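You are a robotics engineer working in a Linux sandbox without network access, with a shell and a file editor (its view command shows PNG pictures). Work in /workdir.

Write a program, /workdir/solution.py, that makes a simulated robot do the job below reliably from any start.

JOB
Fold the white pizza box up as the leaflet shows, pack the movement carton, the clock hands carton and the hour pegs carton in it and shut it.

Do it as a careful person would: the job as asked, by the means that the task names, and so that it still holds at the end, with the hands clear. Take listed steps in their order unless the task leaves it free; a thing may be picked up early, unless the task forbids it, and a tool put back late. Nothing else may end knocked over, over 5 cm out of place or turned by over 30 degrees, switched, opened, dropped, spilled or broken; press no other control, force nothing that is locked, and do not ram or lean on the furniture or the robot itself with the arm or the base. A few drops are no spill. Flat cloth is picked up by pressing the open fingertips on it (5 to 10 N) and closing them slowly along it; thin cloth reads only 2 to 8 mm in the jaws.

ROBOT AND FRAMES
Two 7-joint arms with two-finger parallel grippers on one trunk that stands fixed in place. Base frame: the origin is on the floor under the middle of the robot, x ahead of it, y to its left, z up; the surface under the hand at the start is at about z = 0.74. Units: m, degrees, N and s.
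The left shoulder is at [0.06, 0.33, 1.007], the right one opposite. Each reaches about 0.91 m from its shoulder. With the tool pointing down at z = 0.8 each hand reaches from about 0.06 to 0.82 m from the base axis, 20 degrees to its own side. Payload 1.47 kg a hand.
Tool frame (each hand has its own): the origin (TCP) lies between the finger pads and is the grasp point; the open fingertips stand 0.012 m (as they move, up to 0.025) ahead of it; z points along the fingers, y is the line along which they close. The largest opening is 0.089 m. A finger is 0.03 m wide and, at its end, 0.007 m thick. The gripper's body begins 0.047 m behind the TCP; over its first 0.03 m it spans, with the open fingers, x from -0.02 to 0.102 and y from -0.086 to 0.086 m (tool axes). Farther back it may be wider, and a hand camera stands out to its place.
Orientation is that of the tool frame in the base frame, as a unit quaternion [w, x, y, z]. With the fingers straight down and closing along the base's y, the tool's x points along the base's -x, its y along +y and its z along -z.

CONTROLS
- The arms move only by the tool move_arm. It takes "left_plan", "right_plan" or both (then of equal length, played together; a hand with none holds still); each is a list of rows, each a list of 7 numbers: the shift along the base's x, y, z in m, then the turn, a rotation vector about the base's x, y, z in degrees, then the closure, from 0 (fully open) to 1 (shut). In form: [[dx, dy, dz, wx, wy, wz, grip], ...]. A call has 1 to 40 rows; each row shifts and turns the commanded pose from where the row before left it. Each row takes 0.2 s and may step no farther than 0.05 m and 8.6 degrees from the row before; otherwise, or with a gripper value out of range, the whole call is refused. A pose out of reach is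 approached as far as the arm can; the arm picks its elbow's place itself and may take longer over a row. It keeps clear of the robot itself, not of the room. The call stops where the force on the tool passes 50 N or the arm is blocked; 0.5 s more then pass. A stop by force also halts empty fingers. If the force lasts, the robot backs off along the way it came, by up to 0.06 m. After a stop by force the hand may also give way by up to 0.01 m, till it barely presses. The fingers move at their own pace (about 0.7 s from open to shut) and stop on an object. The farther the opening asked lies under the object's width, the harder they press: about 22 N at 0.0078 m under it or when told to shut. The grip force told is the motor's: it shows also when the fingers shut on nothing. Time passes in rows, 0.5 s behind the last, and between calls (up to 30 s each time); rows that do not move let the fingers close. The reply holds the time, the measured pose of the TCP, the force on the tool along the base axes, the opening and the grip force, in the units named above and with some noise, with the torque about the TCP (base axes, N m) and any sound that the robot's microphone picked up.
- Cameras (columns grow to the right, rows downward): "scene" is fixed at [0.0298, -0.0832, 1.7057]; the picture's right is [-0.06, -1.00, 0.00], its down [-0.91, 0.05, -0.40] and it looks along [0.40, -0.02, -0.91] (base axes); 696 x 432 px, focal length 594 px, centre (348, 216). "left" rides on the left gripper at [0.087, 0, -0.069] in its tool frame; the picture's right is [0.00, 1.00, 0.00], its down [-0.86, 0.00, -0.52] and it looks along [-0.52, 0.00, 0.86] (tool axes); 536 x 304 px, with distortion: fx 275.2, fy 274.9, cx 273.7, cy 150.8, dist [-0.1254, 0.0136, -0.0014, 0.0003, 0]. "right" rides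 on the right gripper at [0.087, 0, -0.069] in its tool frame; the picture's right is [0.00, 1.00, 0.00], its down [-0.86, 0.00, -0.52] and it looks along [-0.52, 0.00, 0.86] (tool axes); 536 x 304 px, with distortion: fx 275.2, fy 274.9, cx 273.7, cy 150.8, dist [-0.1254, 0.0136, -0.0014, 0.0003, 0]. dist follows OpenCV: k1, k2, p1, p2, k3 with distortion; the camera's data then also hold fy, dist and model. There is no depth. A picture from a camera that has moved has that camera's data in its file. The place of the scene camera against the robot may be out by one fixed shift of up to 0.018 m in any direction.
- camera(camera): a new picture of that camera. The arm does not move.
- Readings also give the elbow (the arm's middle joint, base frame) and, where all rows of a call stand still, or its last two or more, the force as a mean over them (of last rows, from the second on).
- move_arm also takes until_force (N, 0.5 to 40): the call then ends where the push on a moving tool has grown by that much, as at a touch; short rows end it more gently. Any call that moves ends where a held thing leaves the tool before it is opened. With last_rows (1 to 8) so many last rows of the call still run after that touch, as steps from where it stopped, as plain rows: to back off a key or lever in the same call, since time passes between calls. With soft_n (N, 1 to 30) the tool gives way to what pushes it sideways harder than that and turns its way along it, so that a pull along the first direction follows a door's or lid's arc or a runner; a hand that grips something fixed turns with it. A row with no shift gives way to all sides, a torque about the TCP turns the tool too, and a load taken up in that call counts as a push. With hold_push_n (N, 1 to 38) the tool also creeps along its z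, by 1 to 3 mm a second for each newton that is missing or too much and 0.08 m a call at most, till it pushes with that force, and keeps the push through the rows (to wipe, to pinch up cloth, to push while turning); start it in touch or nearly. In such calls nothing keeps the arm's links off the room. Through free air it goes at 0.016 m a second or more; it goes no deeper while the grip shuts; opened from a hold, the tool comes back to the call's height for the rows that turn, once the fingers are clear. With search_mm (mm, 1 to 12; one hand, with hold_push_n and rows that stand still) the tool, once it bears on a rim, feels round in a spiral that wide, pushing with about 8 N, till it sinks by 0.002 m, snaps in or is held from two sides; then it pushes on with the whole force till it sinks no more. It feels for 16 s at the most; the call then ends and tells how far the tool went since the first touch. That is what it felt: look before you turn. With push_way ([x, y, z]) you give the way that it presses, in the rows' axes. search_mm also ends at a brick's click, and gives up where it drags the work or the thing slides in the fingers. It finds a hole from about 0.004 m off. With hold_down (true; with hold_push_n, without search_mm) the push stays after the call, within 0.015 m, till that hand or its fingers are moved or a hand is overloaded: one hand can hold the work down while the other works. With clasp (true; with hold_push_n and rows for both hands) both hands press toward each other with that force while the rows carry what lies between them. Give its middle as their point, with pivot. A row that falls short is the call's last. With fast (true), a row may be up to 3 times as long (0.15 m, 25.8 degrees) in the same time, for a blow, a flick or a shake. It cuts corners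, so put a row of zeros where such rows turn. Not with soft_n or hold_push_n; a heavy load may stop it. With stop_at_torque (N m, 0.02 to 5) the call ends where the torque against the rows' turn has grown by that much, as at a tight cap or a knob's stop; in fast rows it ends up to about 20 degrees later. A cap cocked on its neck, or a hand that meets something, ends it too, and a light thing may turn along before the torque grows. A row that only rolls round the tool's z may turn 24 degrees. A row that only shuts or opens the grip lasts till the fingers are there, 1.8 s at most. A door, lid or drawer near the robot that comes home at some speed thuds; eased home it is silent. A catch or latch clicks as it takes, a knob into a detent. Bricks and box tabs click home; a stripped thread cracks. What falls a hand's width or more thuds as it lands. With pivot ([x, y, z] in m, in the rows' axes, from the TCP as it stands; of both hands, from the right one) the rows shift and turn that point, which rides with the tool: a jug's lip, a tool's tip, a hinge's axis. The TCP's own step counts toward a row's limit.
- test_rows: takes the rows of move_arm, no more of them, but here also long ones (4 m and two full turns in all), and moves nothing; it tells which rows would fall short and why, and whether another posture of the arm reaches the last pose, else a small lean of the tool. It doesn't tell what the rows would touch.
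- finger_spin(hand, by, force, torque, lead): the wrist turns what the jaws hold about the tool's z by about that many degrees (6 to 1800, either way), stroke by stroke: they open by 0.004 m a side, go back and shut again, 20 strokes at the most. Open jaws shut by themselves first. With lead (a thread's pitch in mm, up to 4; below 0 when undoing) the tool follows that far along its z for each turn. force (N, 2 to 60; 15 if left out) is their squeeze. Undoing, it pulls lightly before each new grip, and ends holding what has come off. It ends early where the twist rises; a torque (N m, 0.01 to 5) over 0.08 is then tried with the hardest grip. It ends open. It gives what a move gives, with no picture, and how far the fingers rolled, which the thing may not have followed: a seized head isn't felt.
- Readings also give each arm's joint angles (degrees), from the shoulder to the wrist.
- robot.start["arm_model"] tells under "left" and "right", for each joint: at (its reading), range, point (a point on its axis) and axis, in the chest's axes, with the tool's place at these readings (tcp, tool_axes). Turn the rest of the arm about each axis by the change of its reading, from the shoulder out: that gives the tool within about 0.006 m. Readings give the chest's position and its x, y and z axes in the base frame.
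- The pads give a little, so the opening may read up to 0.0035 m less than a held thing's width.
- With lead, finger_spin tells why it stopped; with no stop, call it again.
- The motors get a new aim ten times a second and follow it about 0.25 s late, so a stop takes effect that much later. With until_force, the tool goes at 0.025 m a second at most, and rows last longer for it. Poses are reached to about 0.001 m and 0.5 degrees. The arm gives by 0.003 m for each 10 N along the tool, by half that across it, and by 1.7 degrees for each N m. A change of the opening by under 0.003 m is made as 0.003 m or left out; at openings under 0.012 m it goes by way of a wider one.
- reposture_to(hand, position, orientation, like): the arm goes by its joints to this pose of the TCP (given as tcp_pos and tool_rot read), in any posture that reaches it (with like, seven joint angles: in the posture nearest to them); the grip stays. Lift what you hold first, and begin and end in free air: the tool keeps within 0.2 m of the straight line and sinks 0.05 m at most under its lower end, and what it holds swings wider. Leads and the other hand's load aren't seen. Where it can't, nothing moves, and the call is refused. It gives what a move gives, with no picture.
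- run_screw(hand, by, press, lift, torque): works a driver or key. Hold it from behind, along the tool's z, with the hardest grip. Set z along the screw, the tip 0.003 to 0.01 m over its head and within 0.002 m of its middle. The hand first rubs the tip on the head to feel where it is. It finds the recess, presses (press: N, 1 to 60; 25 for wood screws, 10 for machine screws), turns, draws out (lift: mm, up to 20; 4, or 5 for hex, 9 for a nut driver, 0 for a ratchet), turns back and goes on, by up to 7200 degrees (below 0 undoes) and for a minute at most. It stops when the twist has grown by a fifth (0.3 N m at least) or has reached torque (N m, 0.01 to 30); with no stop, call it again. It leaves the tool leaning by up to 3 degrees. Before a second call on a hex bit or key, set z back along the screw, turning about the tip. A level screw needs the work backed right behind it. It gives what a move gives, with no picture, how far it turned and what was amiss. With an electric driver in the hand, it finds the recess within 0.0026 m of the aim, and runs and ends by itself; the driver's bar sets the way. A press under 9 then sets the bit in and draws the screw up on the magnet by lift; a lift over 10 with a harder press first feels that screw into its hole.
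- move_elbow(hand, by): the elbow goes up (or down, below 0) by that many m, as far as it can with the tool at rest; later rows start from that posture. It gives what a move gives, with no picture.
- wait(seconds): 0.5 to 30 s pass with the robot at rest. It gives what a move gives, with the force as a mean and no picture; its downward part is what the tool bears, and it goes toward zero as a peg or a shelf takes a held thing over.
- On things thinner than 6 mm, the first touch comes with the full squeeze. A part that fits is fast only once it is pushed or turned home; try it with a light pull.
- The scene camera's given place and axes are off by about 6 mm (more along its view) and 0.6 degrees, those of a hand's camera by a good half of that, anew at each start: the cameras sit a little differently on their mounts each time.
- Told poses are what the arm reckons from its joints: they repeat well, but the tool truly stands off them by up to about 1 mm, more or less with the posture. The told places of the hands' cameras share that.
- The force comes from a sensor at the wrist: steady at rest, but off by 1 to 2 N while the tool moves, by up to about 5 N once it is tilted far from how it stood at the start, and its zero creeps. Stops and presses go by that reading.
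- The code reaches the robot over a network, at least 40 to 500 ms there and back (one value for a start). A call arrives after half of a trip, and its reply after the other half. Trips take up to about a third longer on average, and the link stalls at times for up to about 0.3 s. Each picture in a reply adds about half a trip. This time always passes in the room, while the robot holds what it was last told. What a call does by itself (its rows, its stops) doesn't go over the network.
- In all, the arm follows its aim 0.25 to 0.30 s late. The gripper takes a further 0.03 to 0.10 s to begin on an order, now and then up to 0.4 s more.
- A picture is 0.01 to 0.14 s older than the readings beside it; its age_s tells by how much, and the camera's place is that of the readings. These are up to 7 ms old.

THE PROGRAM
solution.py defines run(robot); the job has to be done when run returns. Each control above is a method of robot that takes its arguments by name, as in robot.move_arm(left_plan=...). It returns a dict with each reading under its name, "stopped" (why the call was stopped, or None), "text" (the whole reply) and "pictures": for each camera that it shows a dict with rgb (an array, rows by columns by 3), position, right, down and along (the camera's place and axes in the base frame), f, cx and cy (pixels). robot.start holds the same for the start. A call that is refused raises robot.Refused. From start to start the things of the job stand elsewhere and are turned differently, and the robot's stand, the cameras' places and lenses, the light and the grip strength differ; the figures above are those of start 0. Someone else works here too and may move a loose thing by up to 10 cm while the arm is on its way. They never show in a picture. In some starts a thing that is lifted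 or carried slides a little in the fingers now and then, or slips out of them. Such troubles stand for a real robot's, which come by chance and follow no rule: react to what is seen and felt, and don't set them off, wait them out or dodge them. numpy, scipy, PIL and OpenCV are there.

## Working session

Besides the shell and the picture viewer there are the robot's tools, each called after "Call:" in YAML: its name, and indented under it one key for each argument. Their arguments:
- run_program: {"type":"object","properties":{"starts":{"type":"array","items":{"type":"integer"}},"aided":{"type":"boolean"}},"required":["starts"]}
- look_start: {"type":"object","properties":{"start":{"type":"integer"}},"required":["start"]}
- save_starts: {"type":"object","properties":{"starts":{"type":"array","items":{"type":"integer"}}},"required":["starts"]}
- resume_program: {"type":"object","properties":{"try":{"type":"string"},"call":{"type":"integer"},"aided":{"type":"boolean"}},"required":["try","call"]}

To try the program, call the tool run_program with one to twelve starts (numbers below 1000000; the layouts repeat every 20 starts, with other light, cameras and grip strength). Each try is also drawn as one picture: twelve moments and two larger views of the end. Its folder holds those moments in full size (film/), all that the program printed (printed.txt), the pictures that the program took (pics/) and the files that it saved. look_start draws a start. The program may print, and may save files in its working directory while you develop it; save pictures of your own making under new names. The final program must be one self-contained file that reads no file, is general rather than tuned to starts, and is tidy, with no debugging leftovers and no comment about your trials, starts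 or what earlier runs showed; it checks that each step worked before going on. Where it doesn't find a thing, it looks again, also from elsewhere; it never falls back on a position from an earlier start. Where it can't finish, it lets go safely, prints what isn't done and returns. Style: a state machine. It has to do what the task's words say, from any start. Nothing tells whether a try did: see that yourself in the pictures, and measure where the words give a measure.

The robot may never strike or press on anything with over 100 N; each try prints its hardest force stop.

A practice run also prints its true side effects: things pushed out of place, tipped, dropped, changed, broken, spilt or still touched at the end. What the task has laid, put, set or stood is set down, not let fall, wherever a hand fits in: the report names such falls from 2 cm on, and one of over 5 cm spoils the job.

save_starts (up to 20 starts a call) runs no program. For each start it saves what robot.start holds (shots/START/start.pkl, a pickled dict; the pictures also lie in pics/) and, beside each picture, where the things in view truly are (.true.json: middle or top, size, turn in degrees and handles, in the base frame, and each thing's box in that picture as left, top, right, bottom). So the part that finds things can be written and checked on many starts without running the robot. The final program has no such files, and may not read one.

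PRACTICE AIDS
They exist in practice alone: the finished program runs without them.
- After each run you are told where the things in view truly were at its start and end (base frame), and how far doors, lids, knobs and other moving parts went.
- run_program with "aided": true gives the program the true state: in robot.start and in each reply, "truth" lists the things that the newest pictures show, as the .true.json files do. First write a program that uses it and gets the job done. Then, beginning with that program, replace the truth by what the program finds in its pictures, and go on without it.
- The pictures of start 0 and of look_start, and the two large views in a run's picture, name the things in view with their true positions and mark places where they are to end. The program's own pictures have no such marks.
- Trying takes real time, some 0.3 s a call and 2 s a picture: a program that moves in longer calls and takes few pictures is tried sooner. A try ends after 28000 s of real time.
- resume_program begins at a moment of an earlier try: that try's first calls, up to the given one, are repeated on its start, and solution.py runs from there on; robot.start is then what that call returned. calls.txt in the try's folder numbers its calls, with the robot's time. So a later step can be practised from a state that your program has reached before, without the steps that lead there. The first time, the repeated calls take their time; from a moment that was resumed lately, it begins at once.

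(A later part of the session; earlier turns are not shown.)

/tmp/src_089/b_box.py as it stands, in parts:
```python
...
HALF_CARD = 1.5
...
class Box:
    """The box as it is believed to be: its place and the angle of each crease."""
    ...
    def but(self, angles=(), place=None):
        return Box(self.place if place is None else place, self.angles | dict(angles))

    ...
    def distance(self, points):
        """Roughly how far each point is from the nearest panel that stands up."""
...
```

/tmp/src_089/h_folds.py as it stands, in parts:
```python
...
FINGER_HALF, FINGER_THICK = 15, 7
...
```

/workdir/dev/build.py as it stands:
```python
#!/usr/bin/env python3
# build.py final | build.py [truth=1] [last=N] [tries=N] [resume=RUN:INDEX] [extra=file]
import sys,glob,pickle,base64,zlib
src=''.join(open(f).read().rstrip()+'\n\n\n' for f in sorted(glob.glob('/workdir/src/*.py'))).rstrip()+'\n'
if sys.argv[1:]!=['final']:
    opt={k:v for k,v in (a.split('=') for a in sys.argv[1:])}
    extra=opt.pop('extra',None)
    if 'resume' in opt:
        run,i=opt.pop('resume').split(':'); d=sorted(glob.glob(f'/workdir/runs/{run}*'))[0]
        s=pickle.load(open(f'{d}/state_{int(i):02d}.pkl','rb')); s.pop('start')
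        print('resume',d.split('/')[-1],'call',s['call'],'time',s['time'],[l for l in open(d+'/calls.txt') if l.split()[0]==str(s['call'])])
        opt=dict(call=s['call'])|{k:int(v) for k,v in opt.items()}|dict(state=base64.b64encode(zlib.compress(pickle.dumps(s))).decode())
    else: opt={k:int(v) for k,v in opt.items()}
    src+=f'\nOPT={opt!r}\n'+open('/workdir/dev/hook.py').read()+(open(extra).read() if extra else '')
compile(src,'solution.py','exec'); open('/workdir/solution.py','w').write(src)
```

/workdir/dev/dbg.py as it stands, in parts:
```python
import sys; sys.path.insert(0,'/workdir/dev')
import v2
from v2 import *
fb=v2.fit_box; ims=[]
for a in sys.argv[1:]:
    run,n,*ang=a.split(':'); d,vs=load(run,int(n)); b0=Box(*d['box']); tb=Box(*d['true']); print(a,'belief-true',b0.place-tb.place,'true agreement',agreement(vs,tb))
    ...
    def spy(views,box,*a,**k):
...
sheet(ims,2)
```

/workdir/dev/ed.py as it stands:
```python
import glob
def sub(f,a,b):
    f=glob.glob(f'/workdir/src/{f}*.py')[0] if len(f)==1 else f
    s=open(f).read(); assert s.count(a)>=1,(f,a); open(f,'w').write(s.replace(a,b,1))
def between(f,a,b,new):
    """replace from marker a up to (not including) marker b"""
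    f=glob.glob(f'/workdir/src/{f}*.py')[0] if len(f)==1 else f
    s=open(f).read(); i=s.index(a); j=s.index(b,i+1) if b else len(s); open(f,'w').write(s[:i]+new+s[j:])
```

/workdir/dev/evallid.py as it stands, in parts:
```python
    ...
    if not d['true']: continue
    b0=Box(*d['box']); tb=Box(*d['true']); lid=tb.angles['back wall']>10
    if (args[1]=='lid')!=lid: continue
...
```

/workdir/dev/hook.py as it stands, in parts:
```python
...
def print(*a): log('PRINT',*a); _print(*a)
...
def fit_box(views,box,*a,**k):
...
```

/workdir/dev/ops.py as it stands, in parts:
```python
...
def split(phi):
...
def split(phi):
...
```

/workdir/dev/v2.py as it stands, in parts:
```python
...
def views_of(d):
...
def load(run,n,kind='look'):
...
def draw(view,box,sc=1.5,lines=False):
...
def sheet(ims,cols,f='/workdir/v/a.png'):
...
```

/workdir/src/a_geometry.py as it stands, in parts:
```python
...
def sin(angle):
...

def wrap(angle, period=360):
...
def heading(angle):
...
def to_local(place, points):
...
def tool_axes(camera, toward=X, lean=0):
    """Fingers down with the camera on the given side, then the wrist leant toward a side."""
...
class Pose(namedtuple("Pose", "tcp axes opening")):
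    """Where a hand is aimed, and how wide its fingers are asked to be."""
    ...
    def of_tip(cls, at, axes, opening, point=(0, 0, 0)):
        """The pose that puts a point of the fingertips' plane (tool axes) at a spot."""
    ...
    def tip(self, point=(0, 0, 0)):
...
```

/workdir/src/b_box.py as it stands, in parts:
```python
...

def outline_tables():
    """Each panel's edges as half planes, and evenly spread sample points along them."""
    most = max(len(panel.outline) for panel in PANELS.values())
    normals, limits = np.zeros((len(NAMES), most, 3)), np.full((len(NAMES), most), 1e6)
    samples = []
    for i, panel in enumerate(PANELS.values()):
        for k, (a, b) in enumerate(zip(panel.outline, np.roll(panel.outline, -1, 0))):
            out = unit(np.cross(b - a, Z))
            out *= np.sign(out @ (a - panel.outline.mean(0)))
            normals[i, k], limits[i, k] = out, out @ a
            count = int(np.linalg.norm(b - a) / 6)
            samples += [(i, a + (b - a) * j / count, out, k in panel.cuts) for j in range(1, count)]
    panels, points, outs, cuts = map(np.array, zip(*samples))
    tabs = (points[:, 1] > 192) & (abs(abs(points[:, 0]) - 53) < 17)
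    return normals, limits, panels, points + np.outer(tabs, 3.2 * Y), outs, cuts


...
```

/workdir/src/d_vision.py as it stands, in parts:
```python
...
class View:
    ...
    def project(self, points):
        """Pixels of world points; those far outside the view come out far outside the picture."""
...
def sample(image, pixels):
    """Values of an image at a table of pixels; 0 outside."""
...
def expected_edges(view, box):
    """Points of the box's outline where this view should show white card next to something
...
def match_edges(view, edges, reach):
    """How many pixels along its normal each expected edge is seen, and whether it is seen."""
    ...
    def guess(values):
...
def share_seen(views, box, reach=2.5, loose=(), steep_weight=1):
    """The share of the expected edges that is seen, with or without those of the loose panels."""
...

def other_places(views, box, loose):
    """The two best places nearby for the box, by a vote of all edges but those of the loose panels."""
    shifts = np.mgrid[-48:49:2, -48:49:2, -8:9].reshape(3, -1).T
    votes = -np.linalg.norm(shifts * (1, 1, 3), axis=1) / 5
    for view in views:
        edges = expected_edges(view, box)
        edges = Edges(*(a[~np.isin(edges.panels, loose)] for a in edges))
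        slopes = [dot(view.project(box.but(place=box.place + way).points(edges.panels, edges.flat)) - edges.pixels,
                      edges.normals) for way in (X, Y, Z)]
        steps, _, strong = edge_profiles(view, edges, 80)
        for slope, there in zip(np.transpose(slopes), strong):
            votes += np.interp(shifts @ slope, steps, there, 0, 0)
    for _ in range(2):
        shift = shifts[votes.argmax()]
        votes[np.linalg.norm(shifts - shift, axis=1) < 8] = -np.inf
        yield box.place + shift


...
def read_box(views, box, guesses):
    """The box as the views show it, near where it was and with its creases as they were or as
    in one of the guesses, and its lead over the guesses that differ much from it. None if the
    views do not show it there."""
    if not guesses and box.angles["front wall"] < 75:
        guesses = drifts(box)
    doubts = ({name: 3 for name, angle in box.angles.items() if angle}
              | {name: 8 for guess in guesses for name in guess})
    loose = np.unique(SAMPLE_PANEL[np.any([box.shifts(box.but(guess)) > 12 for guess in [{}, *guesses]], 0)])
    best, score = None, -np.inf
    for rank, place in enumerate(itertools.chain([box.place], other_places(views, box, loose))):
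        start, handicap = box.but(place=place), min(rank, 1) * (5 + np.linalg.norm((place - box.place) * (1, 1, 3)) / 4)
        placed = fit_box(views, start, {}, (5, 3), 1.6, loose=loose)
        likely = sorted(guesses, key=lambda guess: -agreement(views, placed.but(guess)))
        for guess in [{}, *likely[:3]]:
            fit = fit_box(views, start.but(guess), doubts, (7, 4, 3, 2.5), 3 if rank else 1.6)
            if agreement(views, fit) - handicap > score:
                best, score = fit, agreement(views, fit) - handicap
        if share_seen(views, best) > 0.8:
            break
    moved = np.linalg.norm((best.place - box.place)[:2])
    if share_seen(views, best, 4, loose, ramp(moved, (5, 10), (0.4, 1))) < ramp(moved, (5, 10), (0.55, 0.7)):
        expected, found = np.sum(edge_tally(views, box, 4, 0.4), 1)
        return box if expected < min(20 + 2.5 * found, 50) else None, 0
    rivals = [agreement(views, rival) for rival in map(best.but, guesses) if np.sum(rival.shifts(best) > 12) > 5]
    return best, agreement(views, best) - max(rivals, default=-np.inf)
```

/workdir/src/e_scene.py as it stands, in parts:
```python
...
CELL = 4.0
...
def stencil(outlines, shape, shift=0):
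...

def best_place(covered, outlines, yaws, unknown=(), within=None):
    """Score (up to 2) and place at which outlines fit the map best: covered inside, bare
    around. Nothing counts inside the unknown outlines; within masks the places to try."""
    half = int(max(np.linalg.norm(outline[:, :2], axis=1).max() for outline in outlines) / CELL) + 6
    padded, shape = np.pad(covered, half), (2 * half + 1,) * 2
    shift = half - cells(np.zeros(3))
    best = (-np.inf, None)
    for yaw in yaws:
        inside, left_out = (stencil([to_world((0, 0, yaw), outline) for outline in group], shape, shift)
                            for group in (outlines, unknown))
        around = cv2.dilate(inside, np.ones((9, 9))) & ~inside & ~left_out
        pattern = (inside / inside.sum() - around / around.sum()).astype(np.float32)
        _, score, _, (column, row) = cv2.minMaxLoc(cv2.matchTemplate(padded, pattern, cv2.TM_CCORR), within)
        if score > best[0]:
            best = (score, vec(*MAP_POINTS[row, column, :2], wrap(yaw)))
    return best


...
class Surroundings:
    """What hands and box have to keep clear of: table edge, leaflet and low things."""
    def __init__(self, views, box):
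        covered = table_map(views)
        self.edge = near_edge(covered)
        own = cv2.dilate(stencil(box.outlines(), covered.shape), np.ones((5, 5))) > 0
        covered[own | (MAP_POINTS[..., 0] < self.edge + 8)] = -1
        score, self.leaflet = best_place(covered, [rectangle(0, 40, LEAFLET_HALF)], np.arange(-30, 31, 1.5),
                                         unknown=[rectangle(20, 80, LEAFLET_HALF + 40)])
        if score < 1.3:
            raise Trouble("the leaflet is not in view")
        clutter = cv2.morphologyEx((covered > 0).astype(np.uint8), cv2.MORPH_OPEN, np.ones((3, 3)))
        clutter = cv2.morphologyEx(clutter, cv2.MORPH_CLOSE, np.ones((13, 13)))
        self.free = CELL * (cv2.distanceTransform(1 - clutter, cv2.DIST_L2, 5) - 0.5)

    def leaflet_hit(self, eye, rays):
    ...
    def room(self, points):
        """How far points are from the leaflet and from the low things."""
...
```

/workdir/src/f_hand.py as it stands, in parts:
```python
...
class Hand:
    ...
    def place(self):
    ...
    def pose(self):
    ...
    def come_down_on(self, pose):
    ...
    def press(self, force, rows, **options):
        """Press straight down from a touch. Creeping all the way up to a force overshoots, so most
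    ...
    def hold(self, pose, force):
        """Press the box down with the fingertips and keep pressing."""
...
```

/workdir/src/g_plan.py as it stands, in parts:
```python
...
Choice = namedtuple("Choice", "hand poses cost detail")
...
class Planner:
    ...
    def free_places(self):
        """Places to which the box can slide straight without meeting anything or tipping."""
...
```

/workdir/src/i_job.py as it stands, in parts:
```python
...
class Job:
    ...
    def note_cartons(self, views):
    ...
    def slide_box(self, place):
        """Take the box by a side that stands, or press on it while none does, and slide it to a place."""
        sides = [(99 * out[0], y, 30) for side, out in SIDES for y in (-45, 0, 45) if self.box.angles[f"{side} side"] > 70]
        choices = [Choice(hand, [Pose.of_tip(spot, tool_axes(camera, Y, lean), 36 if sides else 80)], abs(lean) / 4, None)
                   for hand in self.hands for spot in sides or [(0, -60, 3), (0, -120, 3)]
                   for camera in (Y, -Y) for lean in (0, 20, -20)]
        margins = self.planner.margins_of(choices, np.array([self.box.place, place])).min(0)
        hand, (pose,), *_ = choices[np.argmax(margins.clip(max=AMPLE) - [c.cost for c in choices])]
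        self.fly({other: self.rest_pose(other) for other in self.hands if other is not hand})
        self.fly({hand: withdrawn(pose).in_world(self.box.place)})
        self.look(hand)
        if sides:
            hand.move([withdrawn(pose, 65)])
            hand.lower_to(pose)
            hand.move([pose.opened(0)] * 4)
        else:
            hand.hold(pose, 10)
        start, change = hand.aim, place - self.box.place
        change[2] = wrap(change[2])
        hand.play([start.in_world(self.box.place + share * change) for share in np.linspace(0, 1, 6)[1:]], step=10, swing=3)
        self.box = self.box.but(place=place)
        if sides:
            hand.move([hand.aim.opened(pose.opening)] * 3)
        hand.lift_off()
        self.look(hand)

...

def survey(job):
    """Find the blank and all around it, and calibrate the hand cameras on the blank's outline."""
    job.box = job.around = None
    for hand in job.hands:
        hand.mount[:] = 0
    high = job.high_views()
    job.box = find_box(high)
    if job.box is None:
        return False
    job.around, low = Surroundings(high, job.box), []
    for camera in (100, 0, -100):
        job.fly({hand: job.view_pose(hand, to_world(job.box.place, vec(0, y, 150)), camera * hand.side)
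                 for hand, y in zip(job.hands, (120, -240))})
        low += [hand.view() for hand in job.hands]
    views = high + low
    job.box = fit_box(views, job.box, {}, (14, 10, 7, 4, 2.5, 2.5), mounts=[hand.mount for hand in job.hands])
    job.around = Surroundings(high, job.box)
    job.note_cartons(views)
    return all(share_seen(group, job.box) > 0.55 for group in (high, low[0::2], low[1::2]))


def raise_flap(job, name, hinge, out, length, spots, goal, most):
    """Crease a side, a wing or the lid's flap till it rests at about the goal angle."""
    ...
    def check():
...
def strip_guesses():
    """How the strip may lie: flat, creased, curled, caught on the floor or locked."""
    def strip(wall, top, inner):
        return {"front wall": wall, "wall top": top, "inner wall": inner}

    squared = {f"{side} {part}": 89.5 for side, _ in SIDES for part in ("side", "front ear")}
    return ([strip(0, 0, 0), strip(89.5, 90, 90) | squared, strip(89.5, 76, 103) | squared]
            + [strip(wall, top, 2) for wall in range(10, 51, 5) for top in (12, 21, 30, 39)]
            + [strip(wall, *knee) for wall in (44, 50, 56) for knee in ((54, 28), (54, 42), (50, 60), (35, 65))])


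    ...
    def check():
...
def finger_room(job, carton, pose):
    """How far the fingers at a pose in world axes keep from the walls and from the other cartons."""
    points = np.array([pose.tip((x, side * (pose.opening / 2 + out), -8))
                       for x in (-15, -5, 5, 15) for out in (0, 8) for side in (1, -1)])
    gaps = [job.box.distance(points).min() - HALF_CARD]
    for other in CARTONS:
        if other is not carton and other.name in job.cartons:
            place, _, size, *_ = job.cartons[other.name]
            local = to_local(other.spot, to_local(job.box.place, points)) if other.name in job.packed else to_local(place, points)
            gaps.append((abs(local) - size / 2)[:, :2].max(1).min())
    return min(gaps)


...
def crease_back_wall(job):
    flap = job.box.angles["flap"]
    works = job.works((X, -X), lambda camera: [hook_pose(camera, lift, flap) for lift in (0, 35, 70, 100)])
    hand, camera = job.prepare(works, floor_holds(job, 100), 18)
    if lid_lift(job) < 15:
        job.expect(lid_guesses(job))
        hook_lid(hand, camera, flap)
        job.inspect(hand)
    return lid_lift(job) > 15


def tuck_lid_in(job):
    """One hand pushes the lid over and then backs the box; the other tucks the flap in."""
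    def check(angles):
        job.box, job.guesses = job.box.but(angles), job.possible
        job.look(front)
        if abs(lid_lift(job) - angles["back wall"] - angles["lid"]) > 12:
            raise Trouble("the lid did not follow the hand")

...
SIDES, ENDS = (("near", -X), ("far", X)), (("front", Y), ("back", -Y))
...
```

```bash
cd /workdir/dev; export OMP_NUM_THREADS=1 OPENBLAS_NUM_THREADS=1
python3 - <<'E'
from ed import *
sub('d','''    doubts = ({name: 3 for name, angle in box.angles.items() if angle}''','''    firm = SQUARED if box.angles["front wall"] > 80 else {}
    box = box.but(firm)
    doubts = ({name: 3 for name, angle in box.angles.items() if angle and name not in firm}''')
sub('b','''

def outline_tables''','''SQUARED = dict.fromkeys(("front wall", "near side", "far side", "near front ear", "far front ear"), 89.5)


def outline_tables''')
sub('i','''    squared = {f"{side} {part}": 89.5 for side, _ in SIDES for part in ("side", "front ear")}
    return ([strip(0, 0, 0), strip(89.5, 90, 90) | squared, strip(89.5, 76, 103) | squared]''','''    return ([strip(0, 0, 0), strip(90, 90, 90) | SQUARED, strip(90, 76, 103) | SQUARED]''')
sub('i','''    points = np.array([pose.tip((x, side * (pose.opening / 2 + out), -8))
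                       for x in (-15, -5, 5, 15) for out in (0, 8) for side in (1, -1)])
    gaps = [job.box.distance(points).min() - HALF_CARD]
''','''    points = np.array([pose.tip((x, side * (pose.opening / 2 + out), -back))
                       for out, back in ((0, 4), (7, 10), (13, 10), (16, 42)) for x in (-15, -5, 5, 15) for side in (1, -1)])
    gaps, points = [job.box.distance(points).min() - HALF_CARD], points[:-8]
''')
E
python3 dbg.py 089_start57:490:90:66 089_start69:508:90:66 | cut -c1-120
```

```text
089_start57:490:90:66 belief-true [ 3.6 -6.9  0.3] true agreement 62.599999999999994
   [ 3.6 -6.9  0.3] -> [ 3.6 -6.9  0.3] [66, 90, 56] -62 0.01   [ 3.6 -6.9  0.3] -> [ 3.6 -1.1  0.2] [65, 93, 56] 35 0.6
   [ 3.6 -6.9  0.3] -> [ 3.6 -3.7  0.2] [76, 95, 56] -7 0.33
   [ 3.6 -6.9  0.3] -> [ 3.6 -3.5  0.1] [0, 12, 56] -37 0.12
   [ 3.6 -6.9  0.3] -> [ 3.6 -3.5  0. ] [0, 1, 56] -32 0.16
   [1.6 1.1 0.3] -> [ 1.4 -0.   0.2] [66, 90, 56] 42 0.67   [1.6 1.1 0.3] -> [ 0.8 -0.2  0.2] [65, 92, 56] 62 0.79
   [1.6 1.1 0.3] -> [ 0.8 -0.2  0.2] [65, 92, 56] 62 0.79
   [1.6 1.1 0.3] -> [1.7 1.3 0.3] [76, 90, 56] 37 0.81
   [1.6 1.1 0.3] -> [ 0.8 -0.2  0.2] [65, 92, 56] 62 0.79
   [-6.4  1.1  0.3] -> [-6.4 -0.1  0.2] [66, 90, 56] 34 0.61   [-6.4  1.1  0.3] -> [-6.4 -0.2  0.2] [65, 92, 56] 53 0.72
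   [-6.4  1.1  0.3] -> [-6.4 -0.2  0.3] [75, 92, 56] 36 0.86
   [-6.4  1.1  0.3] -> [-6.4 -0.2  0.2] [65, 92, 56] 54 0.73
   [-6.4  1.1  0.3] -> [-6.4 -0.2  0.2] [83, 87, 89] 34 0.59
089_start69:508:90:66 belief-true [ 5.4 -6.9  0.3] true agreement 54.0
   [ 5.4 -6.9  0.3] -> [ 5.4 -6.8  0.3] [66, 90, 54] -57 0.06   [ 5.4 -6.9  0.3] -> [ 3.5 -1.1  0.3] [61, 93, 54] 24 0.5
   [ 5.4 -6.9  0.3] -> [ 5.3 -6.6  0.3] [76, 98, 54] 20 0.65
   [ 5.4 -6.9  0.3] -> [ 3.7 -0.9  0.1] [63, 93, 54] 39 0.64
   [ 5.4 -6.9  0.3] -> [ 3.7 -1.   0.2] [65, 93, 54] 26 0.56
   [5.4 1.1 0.3] -> [5.6 0.3 0.2] [66, 90, 54] 43 0.66   [5.4 1.1 0.3] -> [ 5.5  0.2 -0.1] [64, 92, 54] 42 0.66
   [5.4 1.1 0.3] -> [ 5.6  0.3 -0.1] [88, 88, 89] 49 0.65
   [5.4 1.1 0.3] -> [5.5 0.2 0. ] [59, 92, 54] 23 0.54
   [5.4 1.1 0.3] -> [ 5.5  0.3 -0.1] [64, 92, 54] 43 0.66
   [13.4  3.1  0.3] -> [13.6  2.5  0.2] [66, 90, 54] 38 0.63   [13.4  3.1  0.3] -> [13.5  2.4 -0.1] [64, 92, 54] 40 0.65
   [13.4  3.1  0.3] -> [13.6  2.4 -0. ] [55, 90, 54] 11 0.47
   [13.4  3.1  0.3] -> [13.6  2.4 -0.1] [88, 88, 89] 42 0.61
   [13.4  3.1  0.3] -> [13.5  2.4 -0.1] [64, 92, 54] 41 0.65
```

View /workdir/v/a.png

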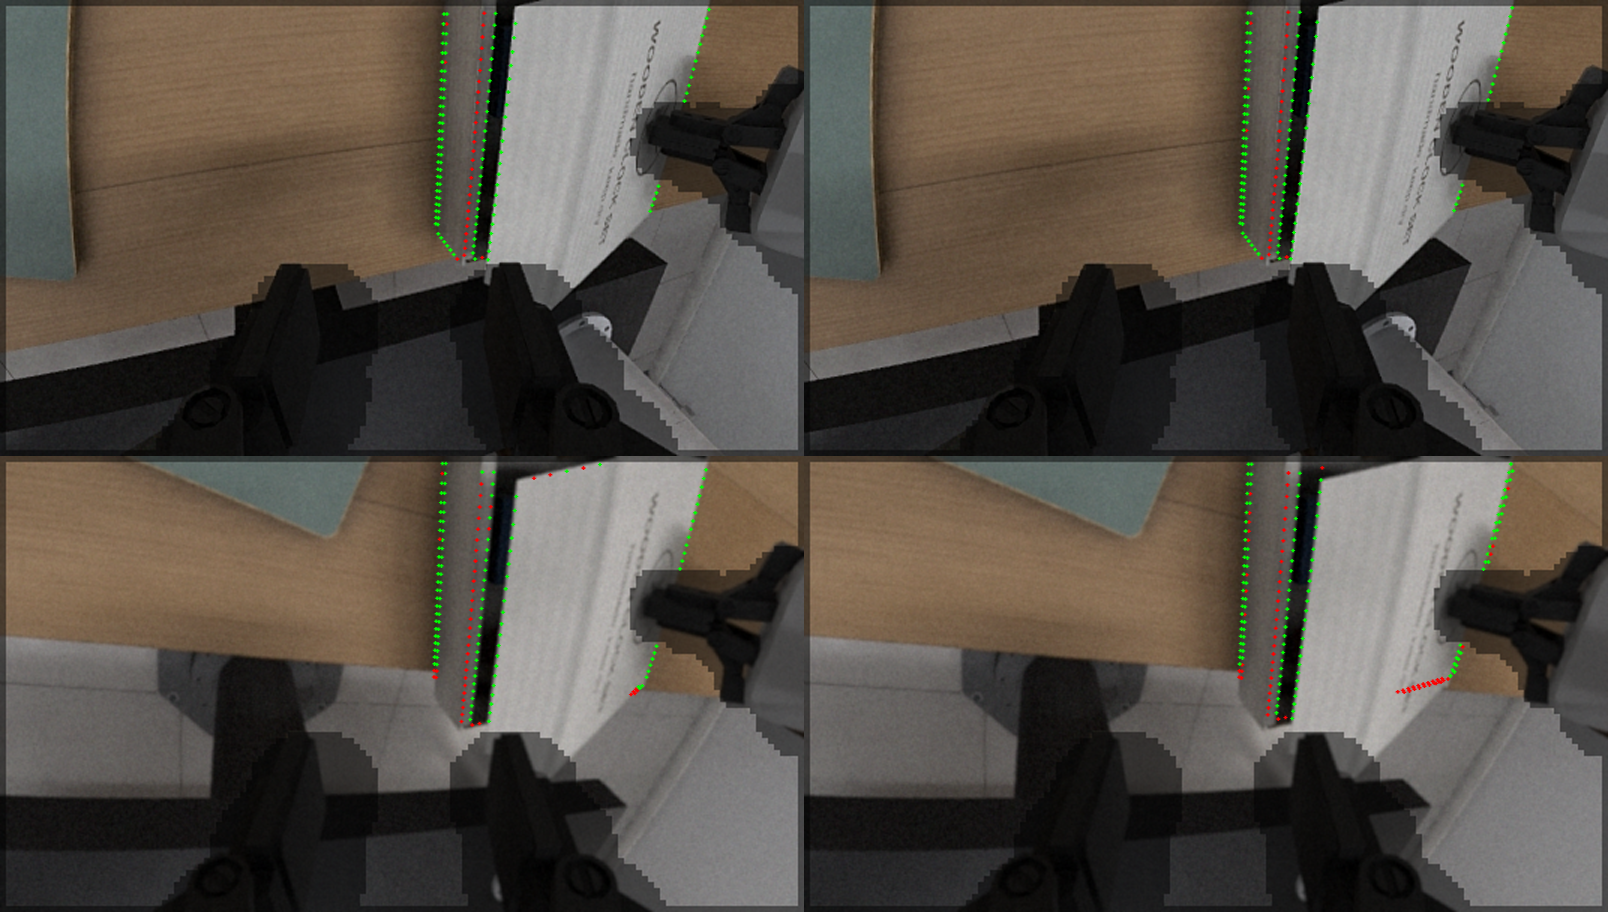

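```bash
cd /workdir/dev; export OMP_NUM_THREADS=1 OPENBLAS_NUM_THREADS=1
python3 - <<'E'
import sys; sys.path.insert(0,'/workdir/dev')
from v2 import *
for f in sorted(glob.glob('/workdir/runs/08[349]*/look_*.pkl')):
    d=pickle.load(open(f,'rb'))
    if d['true'] and len(d['views'])==1 and d['box'][1]['back wall'] in (90,87) and d['box'][1]['lid'] in (66,84):
        b,t=Box(*d['box']),Box(*d['true']); print(f[14:-13].replace('start',''),int(b.angles['lid']),to_local(b.place,t.place*(1,1,0))[:2].round(),round(wrap(t.place[2]-b.place[2]),1),round(t.angles['lid']),end=' | ')
E
```

```text
084_1/ 66 [-0.  2.] -0.4 68 | 084_1/ 84 [-1. -1.] 0.3 83 | 084_10/ 66 [-1.  3.] -0.4 68 | 084_10/ 84 [-1.  2.] -0.2 83 | 084_22/ 66 [-3.  3.] -0.1 68 | 084_22/ 84 [-3.  3.] -0.2 82 | 084_29/ 66 [-1.  9.] -0.5 65 | 084_29/ 84 [-1. -1.] 0.3 83 | 084_3/ 66 [-1.  8.] -0.3 66 | 084_3/ 84 [-0.  1.] -0.3 83 | 084_34/ 66 [-2.  5.] -0.2 66 | 084_34/ 84 [-1. -1.] 0.0 83 | 084_4/ 66 [-1.  4.] -0.3 68 | 084_4/ 84 [-2.  1.] -0.1 83 | 084_8/ 66 [-0.  2.] -0.4 68 | 084_8/ 84 [-1. -1.] 0.1 84 | 089_52/ 66 [-2.  2.] -0.5 69 | 089_52/ 84 [-2.  4.] -0.3 83 | 089_53/ 66 [-0.  0.] -0.4 69 | 089_53/ 84 [-0.  4.] -0.4 83 | 089_56/ 66 [-1.  0.] -0.3 68 | 089_56/ 84 [-0.  0.] 0.0 83 | 089_57/ 66 [-4.  7.] -0.3 66 | 089_57/ 66 [-1.  5.] -0.6 67 | 089_57/ 84 [-2. -0.] -0.1 83 | 089_62/ 66 [-1.  3.] -0.5 67 | 089_62/ 84 [-2.  4.] -0.7 82 | 089_69/ 66 [-3.  8.] -0.3 65 | 089_69/ 84 [-2.  1.] -0.2 83 | 089_74/ 66 [-2.  4.] -0.2 67 | 089_74/ 84 [-1. -1.] 0.0 84 | 
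```

```bash
cd /workdir/dev; export OMP_NUM_THREADS=1 OPENBLAS_NUM_THREADS=1
python3 - <<'E'
from ed import *
sub('i','''    def check(angles):
        job.box, job.guesses = job.box.but(angles), job.possible
''','''    def check(angles):
        job.box = job.box.but(angles)
        job.guesses = [guess for guess in job.possible if "flap" in angles or guess["lid"] < 77]
''')
sub('i','''    flap = job.box.angles["flap"]
    check({"back wall": 90, "lid": 66})''','''    flap = job.box.angles["flap"]
    job.box = job.box.but(place=job.box.place + 4 * heading(job.box.place[2] + 90))
    check({"back wall": 90, "lid": 66})''')
E
python3 - <<'E'
import sys; sys.path.insert(0,'/workdir/dev')
from v2 import *
ims=[]
for run in ('089_start55','084_start10'):
    f=sorted(glob.glob(f'/workdir/runs/{run}/survey_*.pkl'))[0]; d=pickle.load(open(f,'rb')); vs=views_of(d); b=fit_box(vs,Box(*d['box']),{},(7,4,2.5))
    for k in (2,8): ims.append(draw(vs[k],b))
sheet(ims,2)
E
```

```text
(no output)
```

View /workdir/v/a.png

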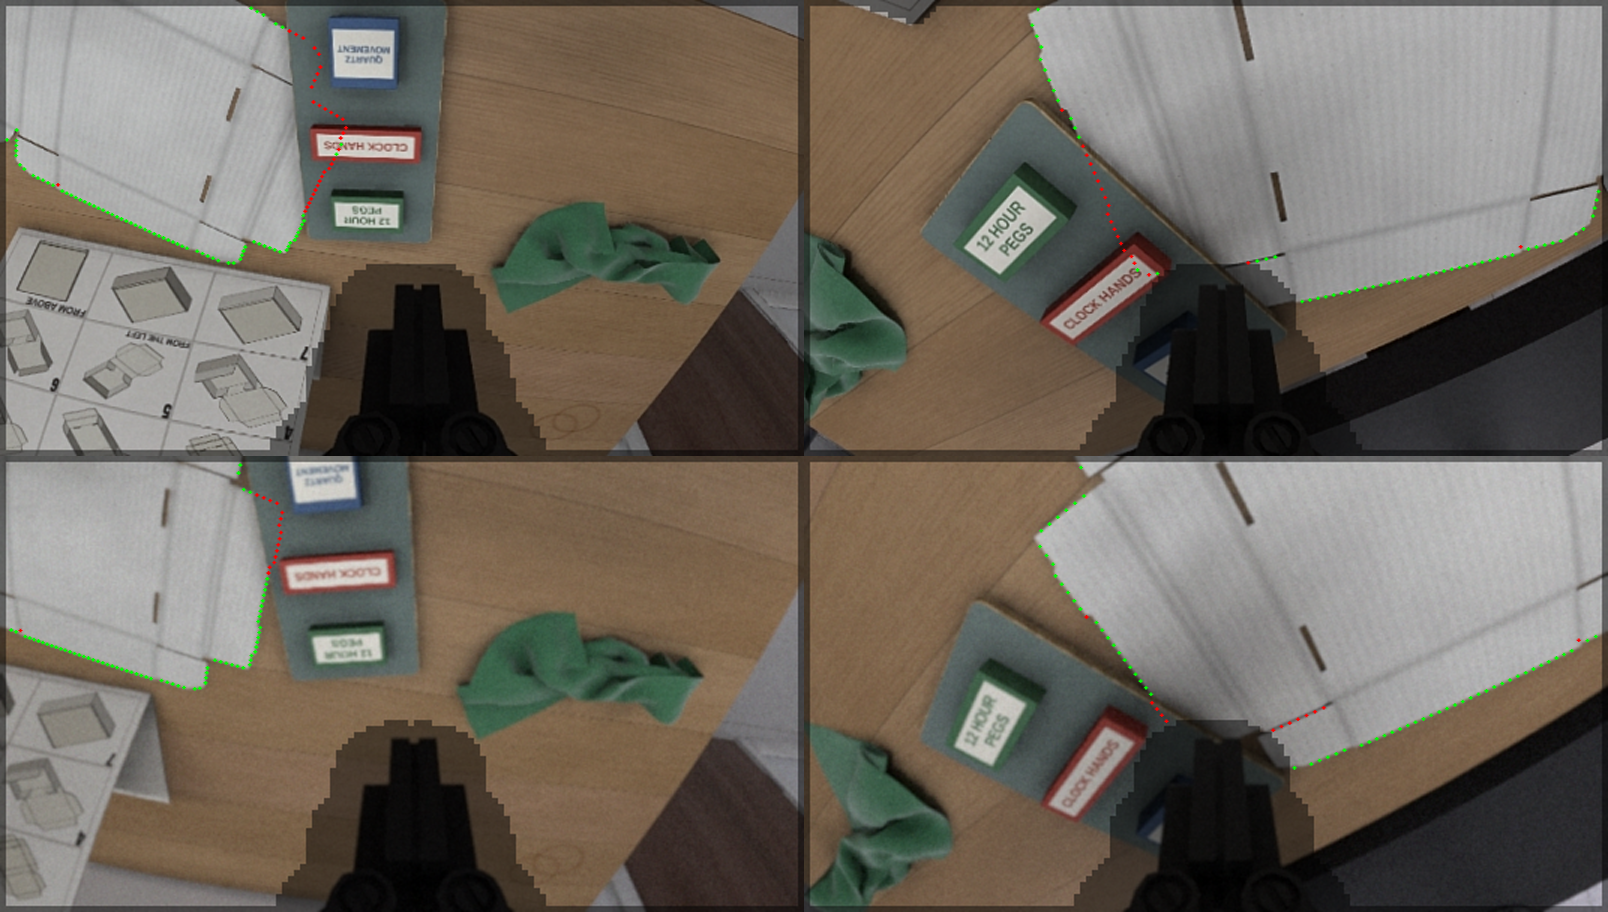

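```bash
cd /workdir/dev; export OMP_NUM_THREADS=1 OPENBLAS_NUM_THREADS=1
cat > /tmp/cov.py <<'E'
import sys; sys.path.insert(0,'/workdir/dev')
from v2 import *
def covered_outline(views, box):
    points = box.points()
    expected, found = np.zeros((2, len(points)))
    for view in views:
        edges = expected_edges(view, box)
        near = np.linalg.norm(points[:, None] - box.points(edges.panels, edges.flat), axis=-1) < 10
        expected += near.sum(1)
        found += near @ match_edges(view, edges, 2.5)[1].astype(float)
    return expected,found
for f in sorted(glob.glob('/workdir/runs/08*/survey_*.pkl')):
    d=pickle.load(open(f,'rb')); vs=views_of(d); b=fit_box(vs,Box(*d['box']),{},(7,4,2.5,2.5))
    e,fo=covered_outline(vs,b); s=int(f.split('start')[1].split('/')[0])
    print(f'{s}(L{s%20})',[int(((e>=6)&(fo<t*e)).sum()) for t in (.1,.2,.35)],end='  ')
E
python3 /tmp/cov.py
```

```text
40(L0) [30, 35, 36]  41(L1) [2, 2, 4]  42(L2) [0, 0, 0]  43(L3) [0, 0, 0]  44(L4) [0, 0, 0]  45(L5) [2, 2, 2]  46(L6) [0, 0, 0]  48(L8) [0, 0, 0]  49(L9) [0, 0, 2]  20(L0) [29, 34, 36]  22(L2) [0, 0, 0]  25(L5) [2, 2, 2]  26(L6) [0, 0, 0]  29(L9) [0, 0, 0]  31(L11) [0, 0, 0]  34(L14) [2, 2, 2]  47(L7) [8, 11, 11]  1(L1) [0, 0, 0]  10(L10) [10, 11, 12]  22(L2) [0, 0, 0]  29(L9) [0, 0, 0]  3(L3) [0, 0, 0]  34(L14) [2, 2, 2]  4(L4) [0, 0, 0]  8(L8) [0, 0, 0]  52(L12) [0, 0, 0]  53(L13) [0, 2, 4]  55(L15) [25, 32, 34]  56(L16) [0, 0, 0]  57(L17) [0, 0, 0]  58(L18) [0, 0, 0]  59(L19) [2, 2, 4]  62(L2) [0, 0, 0]  69(L9) [10, 10, 12]  74(L14) [2, 2, 2]  
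```

```bash
cd /workdir/dev; export OMP_NUM_THREADS=1 OPENBLAS_NUM_THREADS=1
sed -i '/^for f in sorted/,$d' /tmp/cov.py; cat >> /tmp/cov.py <<'E'
ims=[]
for run in ('080_start40','083_start47','089_start69','084_start10','089_start55','089_start53','089_start59'):
    f=sorted(glob.glob(f'/workdir/runs/{run}/survey_*.pkl'))[0]
    d=pickle.load(open(f,'rb')); vs=views_of(d); b=fit_box(vs,Box(*d['box']),{},(7,4,2.5,2.5)); a=Surroundings(vs[:6],b)
    e,fo=covered_outline(vs,b); m=(e>=6)&(fo<.2*e); P=b.points()[m]; l,lo=a.room(P)
    print(run,'edge',a.edge,[(int(p[0]),int(p[1]),int(x),int(y)) for p,x,y in list(zip(P,l,lo))[::4]])
    if len(ims)<2:
        k=np.argmax([((lambda px:sample(v.clear,px[None])[0].sum())(v.project(P)))+0.1*(i>5) for i,v in enumerate(vs)]); ims.append(draw(vs[k],b))
sheet(ims,2)
E
python3 /tmp/cov.py
```

```text
080_start40 edge 198.0 [(558, -37, 11, 10), (561, -61, 10, 10), (564, -86, 9, 10), (566, -110, 9, 10), (569, -134, 8, 12), (572, -158, 7, 10), (575, -182, 6, 10), (571, -207, 11, 14), (578, -227, 7, 6)]
083_start47 edge 246.0 [(332, -18, 280, 172), (335, -43, 279, 196), (332, -39, 282, 192)]
089_start69 edge 342.0 [(681, -200, 63, 69), (692, -179, 51, 54), (685, -198, 59, 65)]
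084_start10 edge 198.0 [(411, 83, 226, 6), (387, 88, 245, 6), (361, 83, 260, 10)]
089_start55 edge 246.0 [(414, 108, 201, 24), (507, 123, 119, 10), (484, 131, 140, 10), (462, 143, 159, 9), (438, 148, 181, 14), (417, 128, 200, 10), (354, 102, 255, 12), (384, 118, 228, 10)]
089_start53 edge 298.0 [(404, -110, 298, 146)]
089_start59 edge 294.0 [(695, -500, 6, 10)]
```

View /workdir/v/a.png

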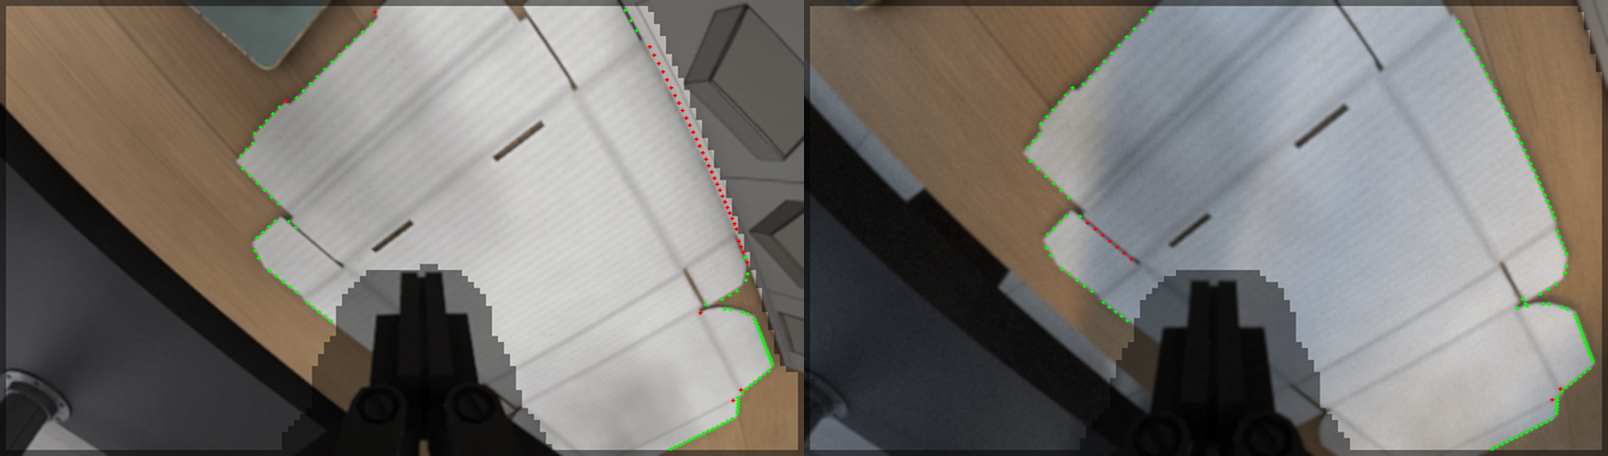

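```bash
cd /workdir/dev; export OMP_NUM_THREADS=1 OPENBLAS_NUM_THREADS=1
python3 - <<'E'
from ed import *
sub('d','''def other_places(''','''def hidden_outline(views, box):
    """Points of the box's outline that the views should show and hardly any does."""
    points = box.points()
    expected, found = np.zeros((2, len(points)))
    for view in views:
        edges = expected_edges(view, box)
        near = np.linalg.norm(points[:, None] - box.points(edges.panels, edges.flat), axis=-1) < 10
        expected += near.sum(1)
        found += near[:, match_edges(view, edges, 2.5)[1]].sum(1)
    return points[(expected > 5) & (found < 0.2 * expected)]


def other_places(''')
sub('e','''        clutter = cv2.morphologyEx(clutter, cv2.MORPH_CLOSE, np.ones((13, 13)))
        self.free = CELL * (cv2.distanceTransform(1 - clutter, cv2.DIST_L2, 5) - 0.5)
''','''        self.free = distances_from(cv2.morphologyEx(clutter, cv2.MORPH_CLOSE, np.ones((13, 13))))

    def add(self, outlines):
        self.free = np.minimum(self.free, distances_from(stencil(outlines, self.free.shape)))
''')
sub('e','''def best_place(''','''def distances_from(mask):
    return CELL * (cv2.distanceTransform(1 - mask, cv2.DIST_L2, 5) - 0.5)


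def best_place(''')
sub('i','''    job.note_cartons(views)
    return all(share_seen(group, job.box) > 0.55 for group in (high, low[0::2], low[1::2]))
''','''    job.note_cartons(views)
    if any(share_seen(group, job.box) < 0.55 for group in (high, low[0::2], low[1::2])):
        return False
    return job.tries > 4 or not pull_free(job, hidden_outline(views, job.box))
''')
sub('i','''def survey(job):''','''def pull_free(job, hidden):
    """Slide the blank out from under whatever hides its outline. False if nothing lies on it."""
    hidden = hidden[job.around.room(hidden)[1] < 16]
    if len(hidden) < 6:
        return False
    job.around.add([hidden[np.linalg.norm(hidden - point, axis=1) < 150] for point in hidden])
    places = job.planner.free_places()
    if len(places):
        job.slide_box(places[np.linalg.norm((places - job.box.place) * (1, 1, 4), axis=1).argmin()])
    return len(places) > 0


def survey(job):''')
sub('i','''        choices = [Choice(hand, [Pose.of_tip(spot, tool_axes(camera, Y, lean), 36 if sides else 80)], abs(lean) / 4, None)
                   for hand in self.hands for spot in sides or [(0, -60, 3), (0, -120, 3)]
                   for camera in (Y, -Y) for lean in (0, 20, -20)]
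''','''        choices = [Choice(hand, [Pose.of_tip(spot, tool_axes(camera, Y, lean), 36 if sides else 80)], abs(lean) / 4, None)
                   for hand in self.hands for camera in (Y, -Y) for lean in (0, 20, -20)
                   for spot in sides or [(0, y, 3 + FINGER_HALF * abs(sin(lean))) for y in (0, -60, -120)]]
''')
sub('i','''            hand.hold(pose, 10)
''','''            hand.come_down_on(pose)
            hand.press(18, 2)
''')
E
cd ..; python3 dev/build.py last=2 tries=6
```

```text
(no output)
```

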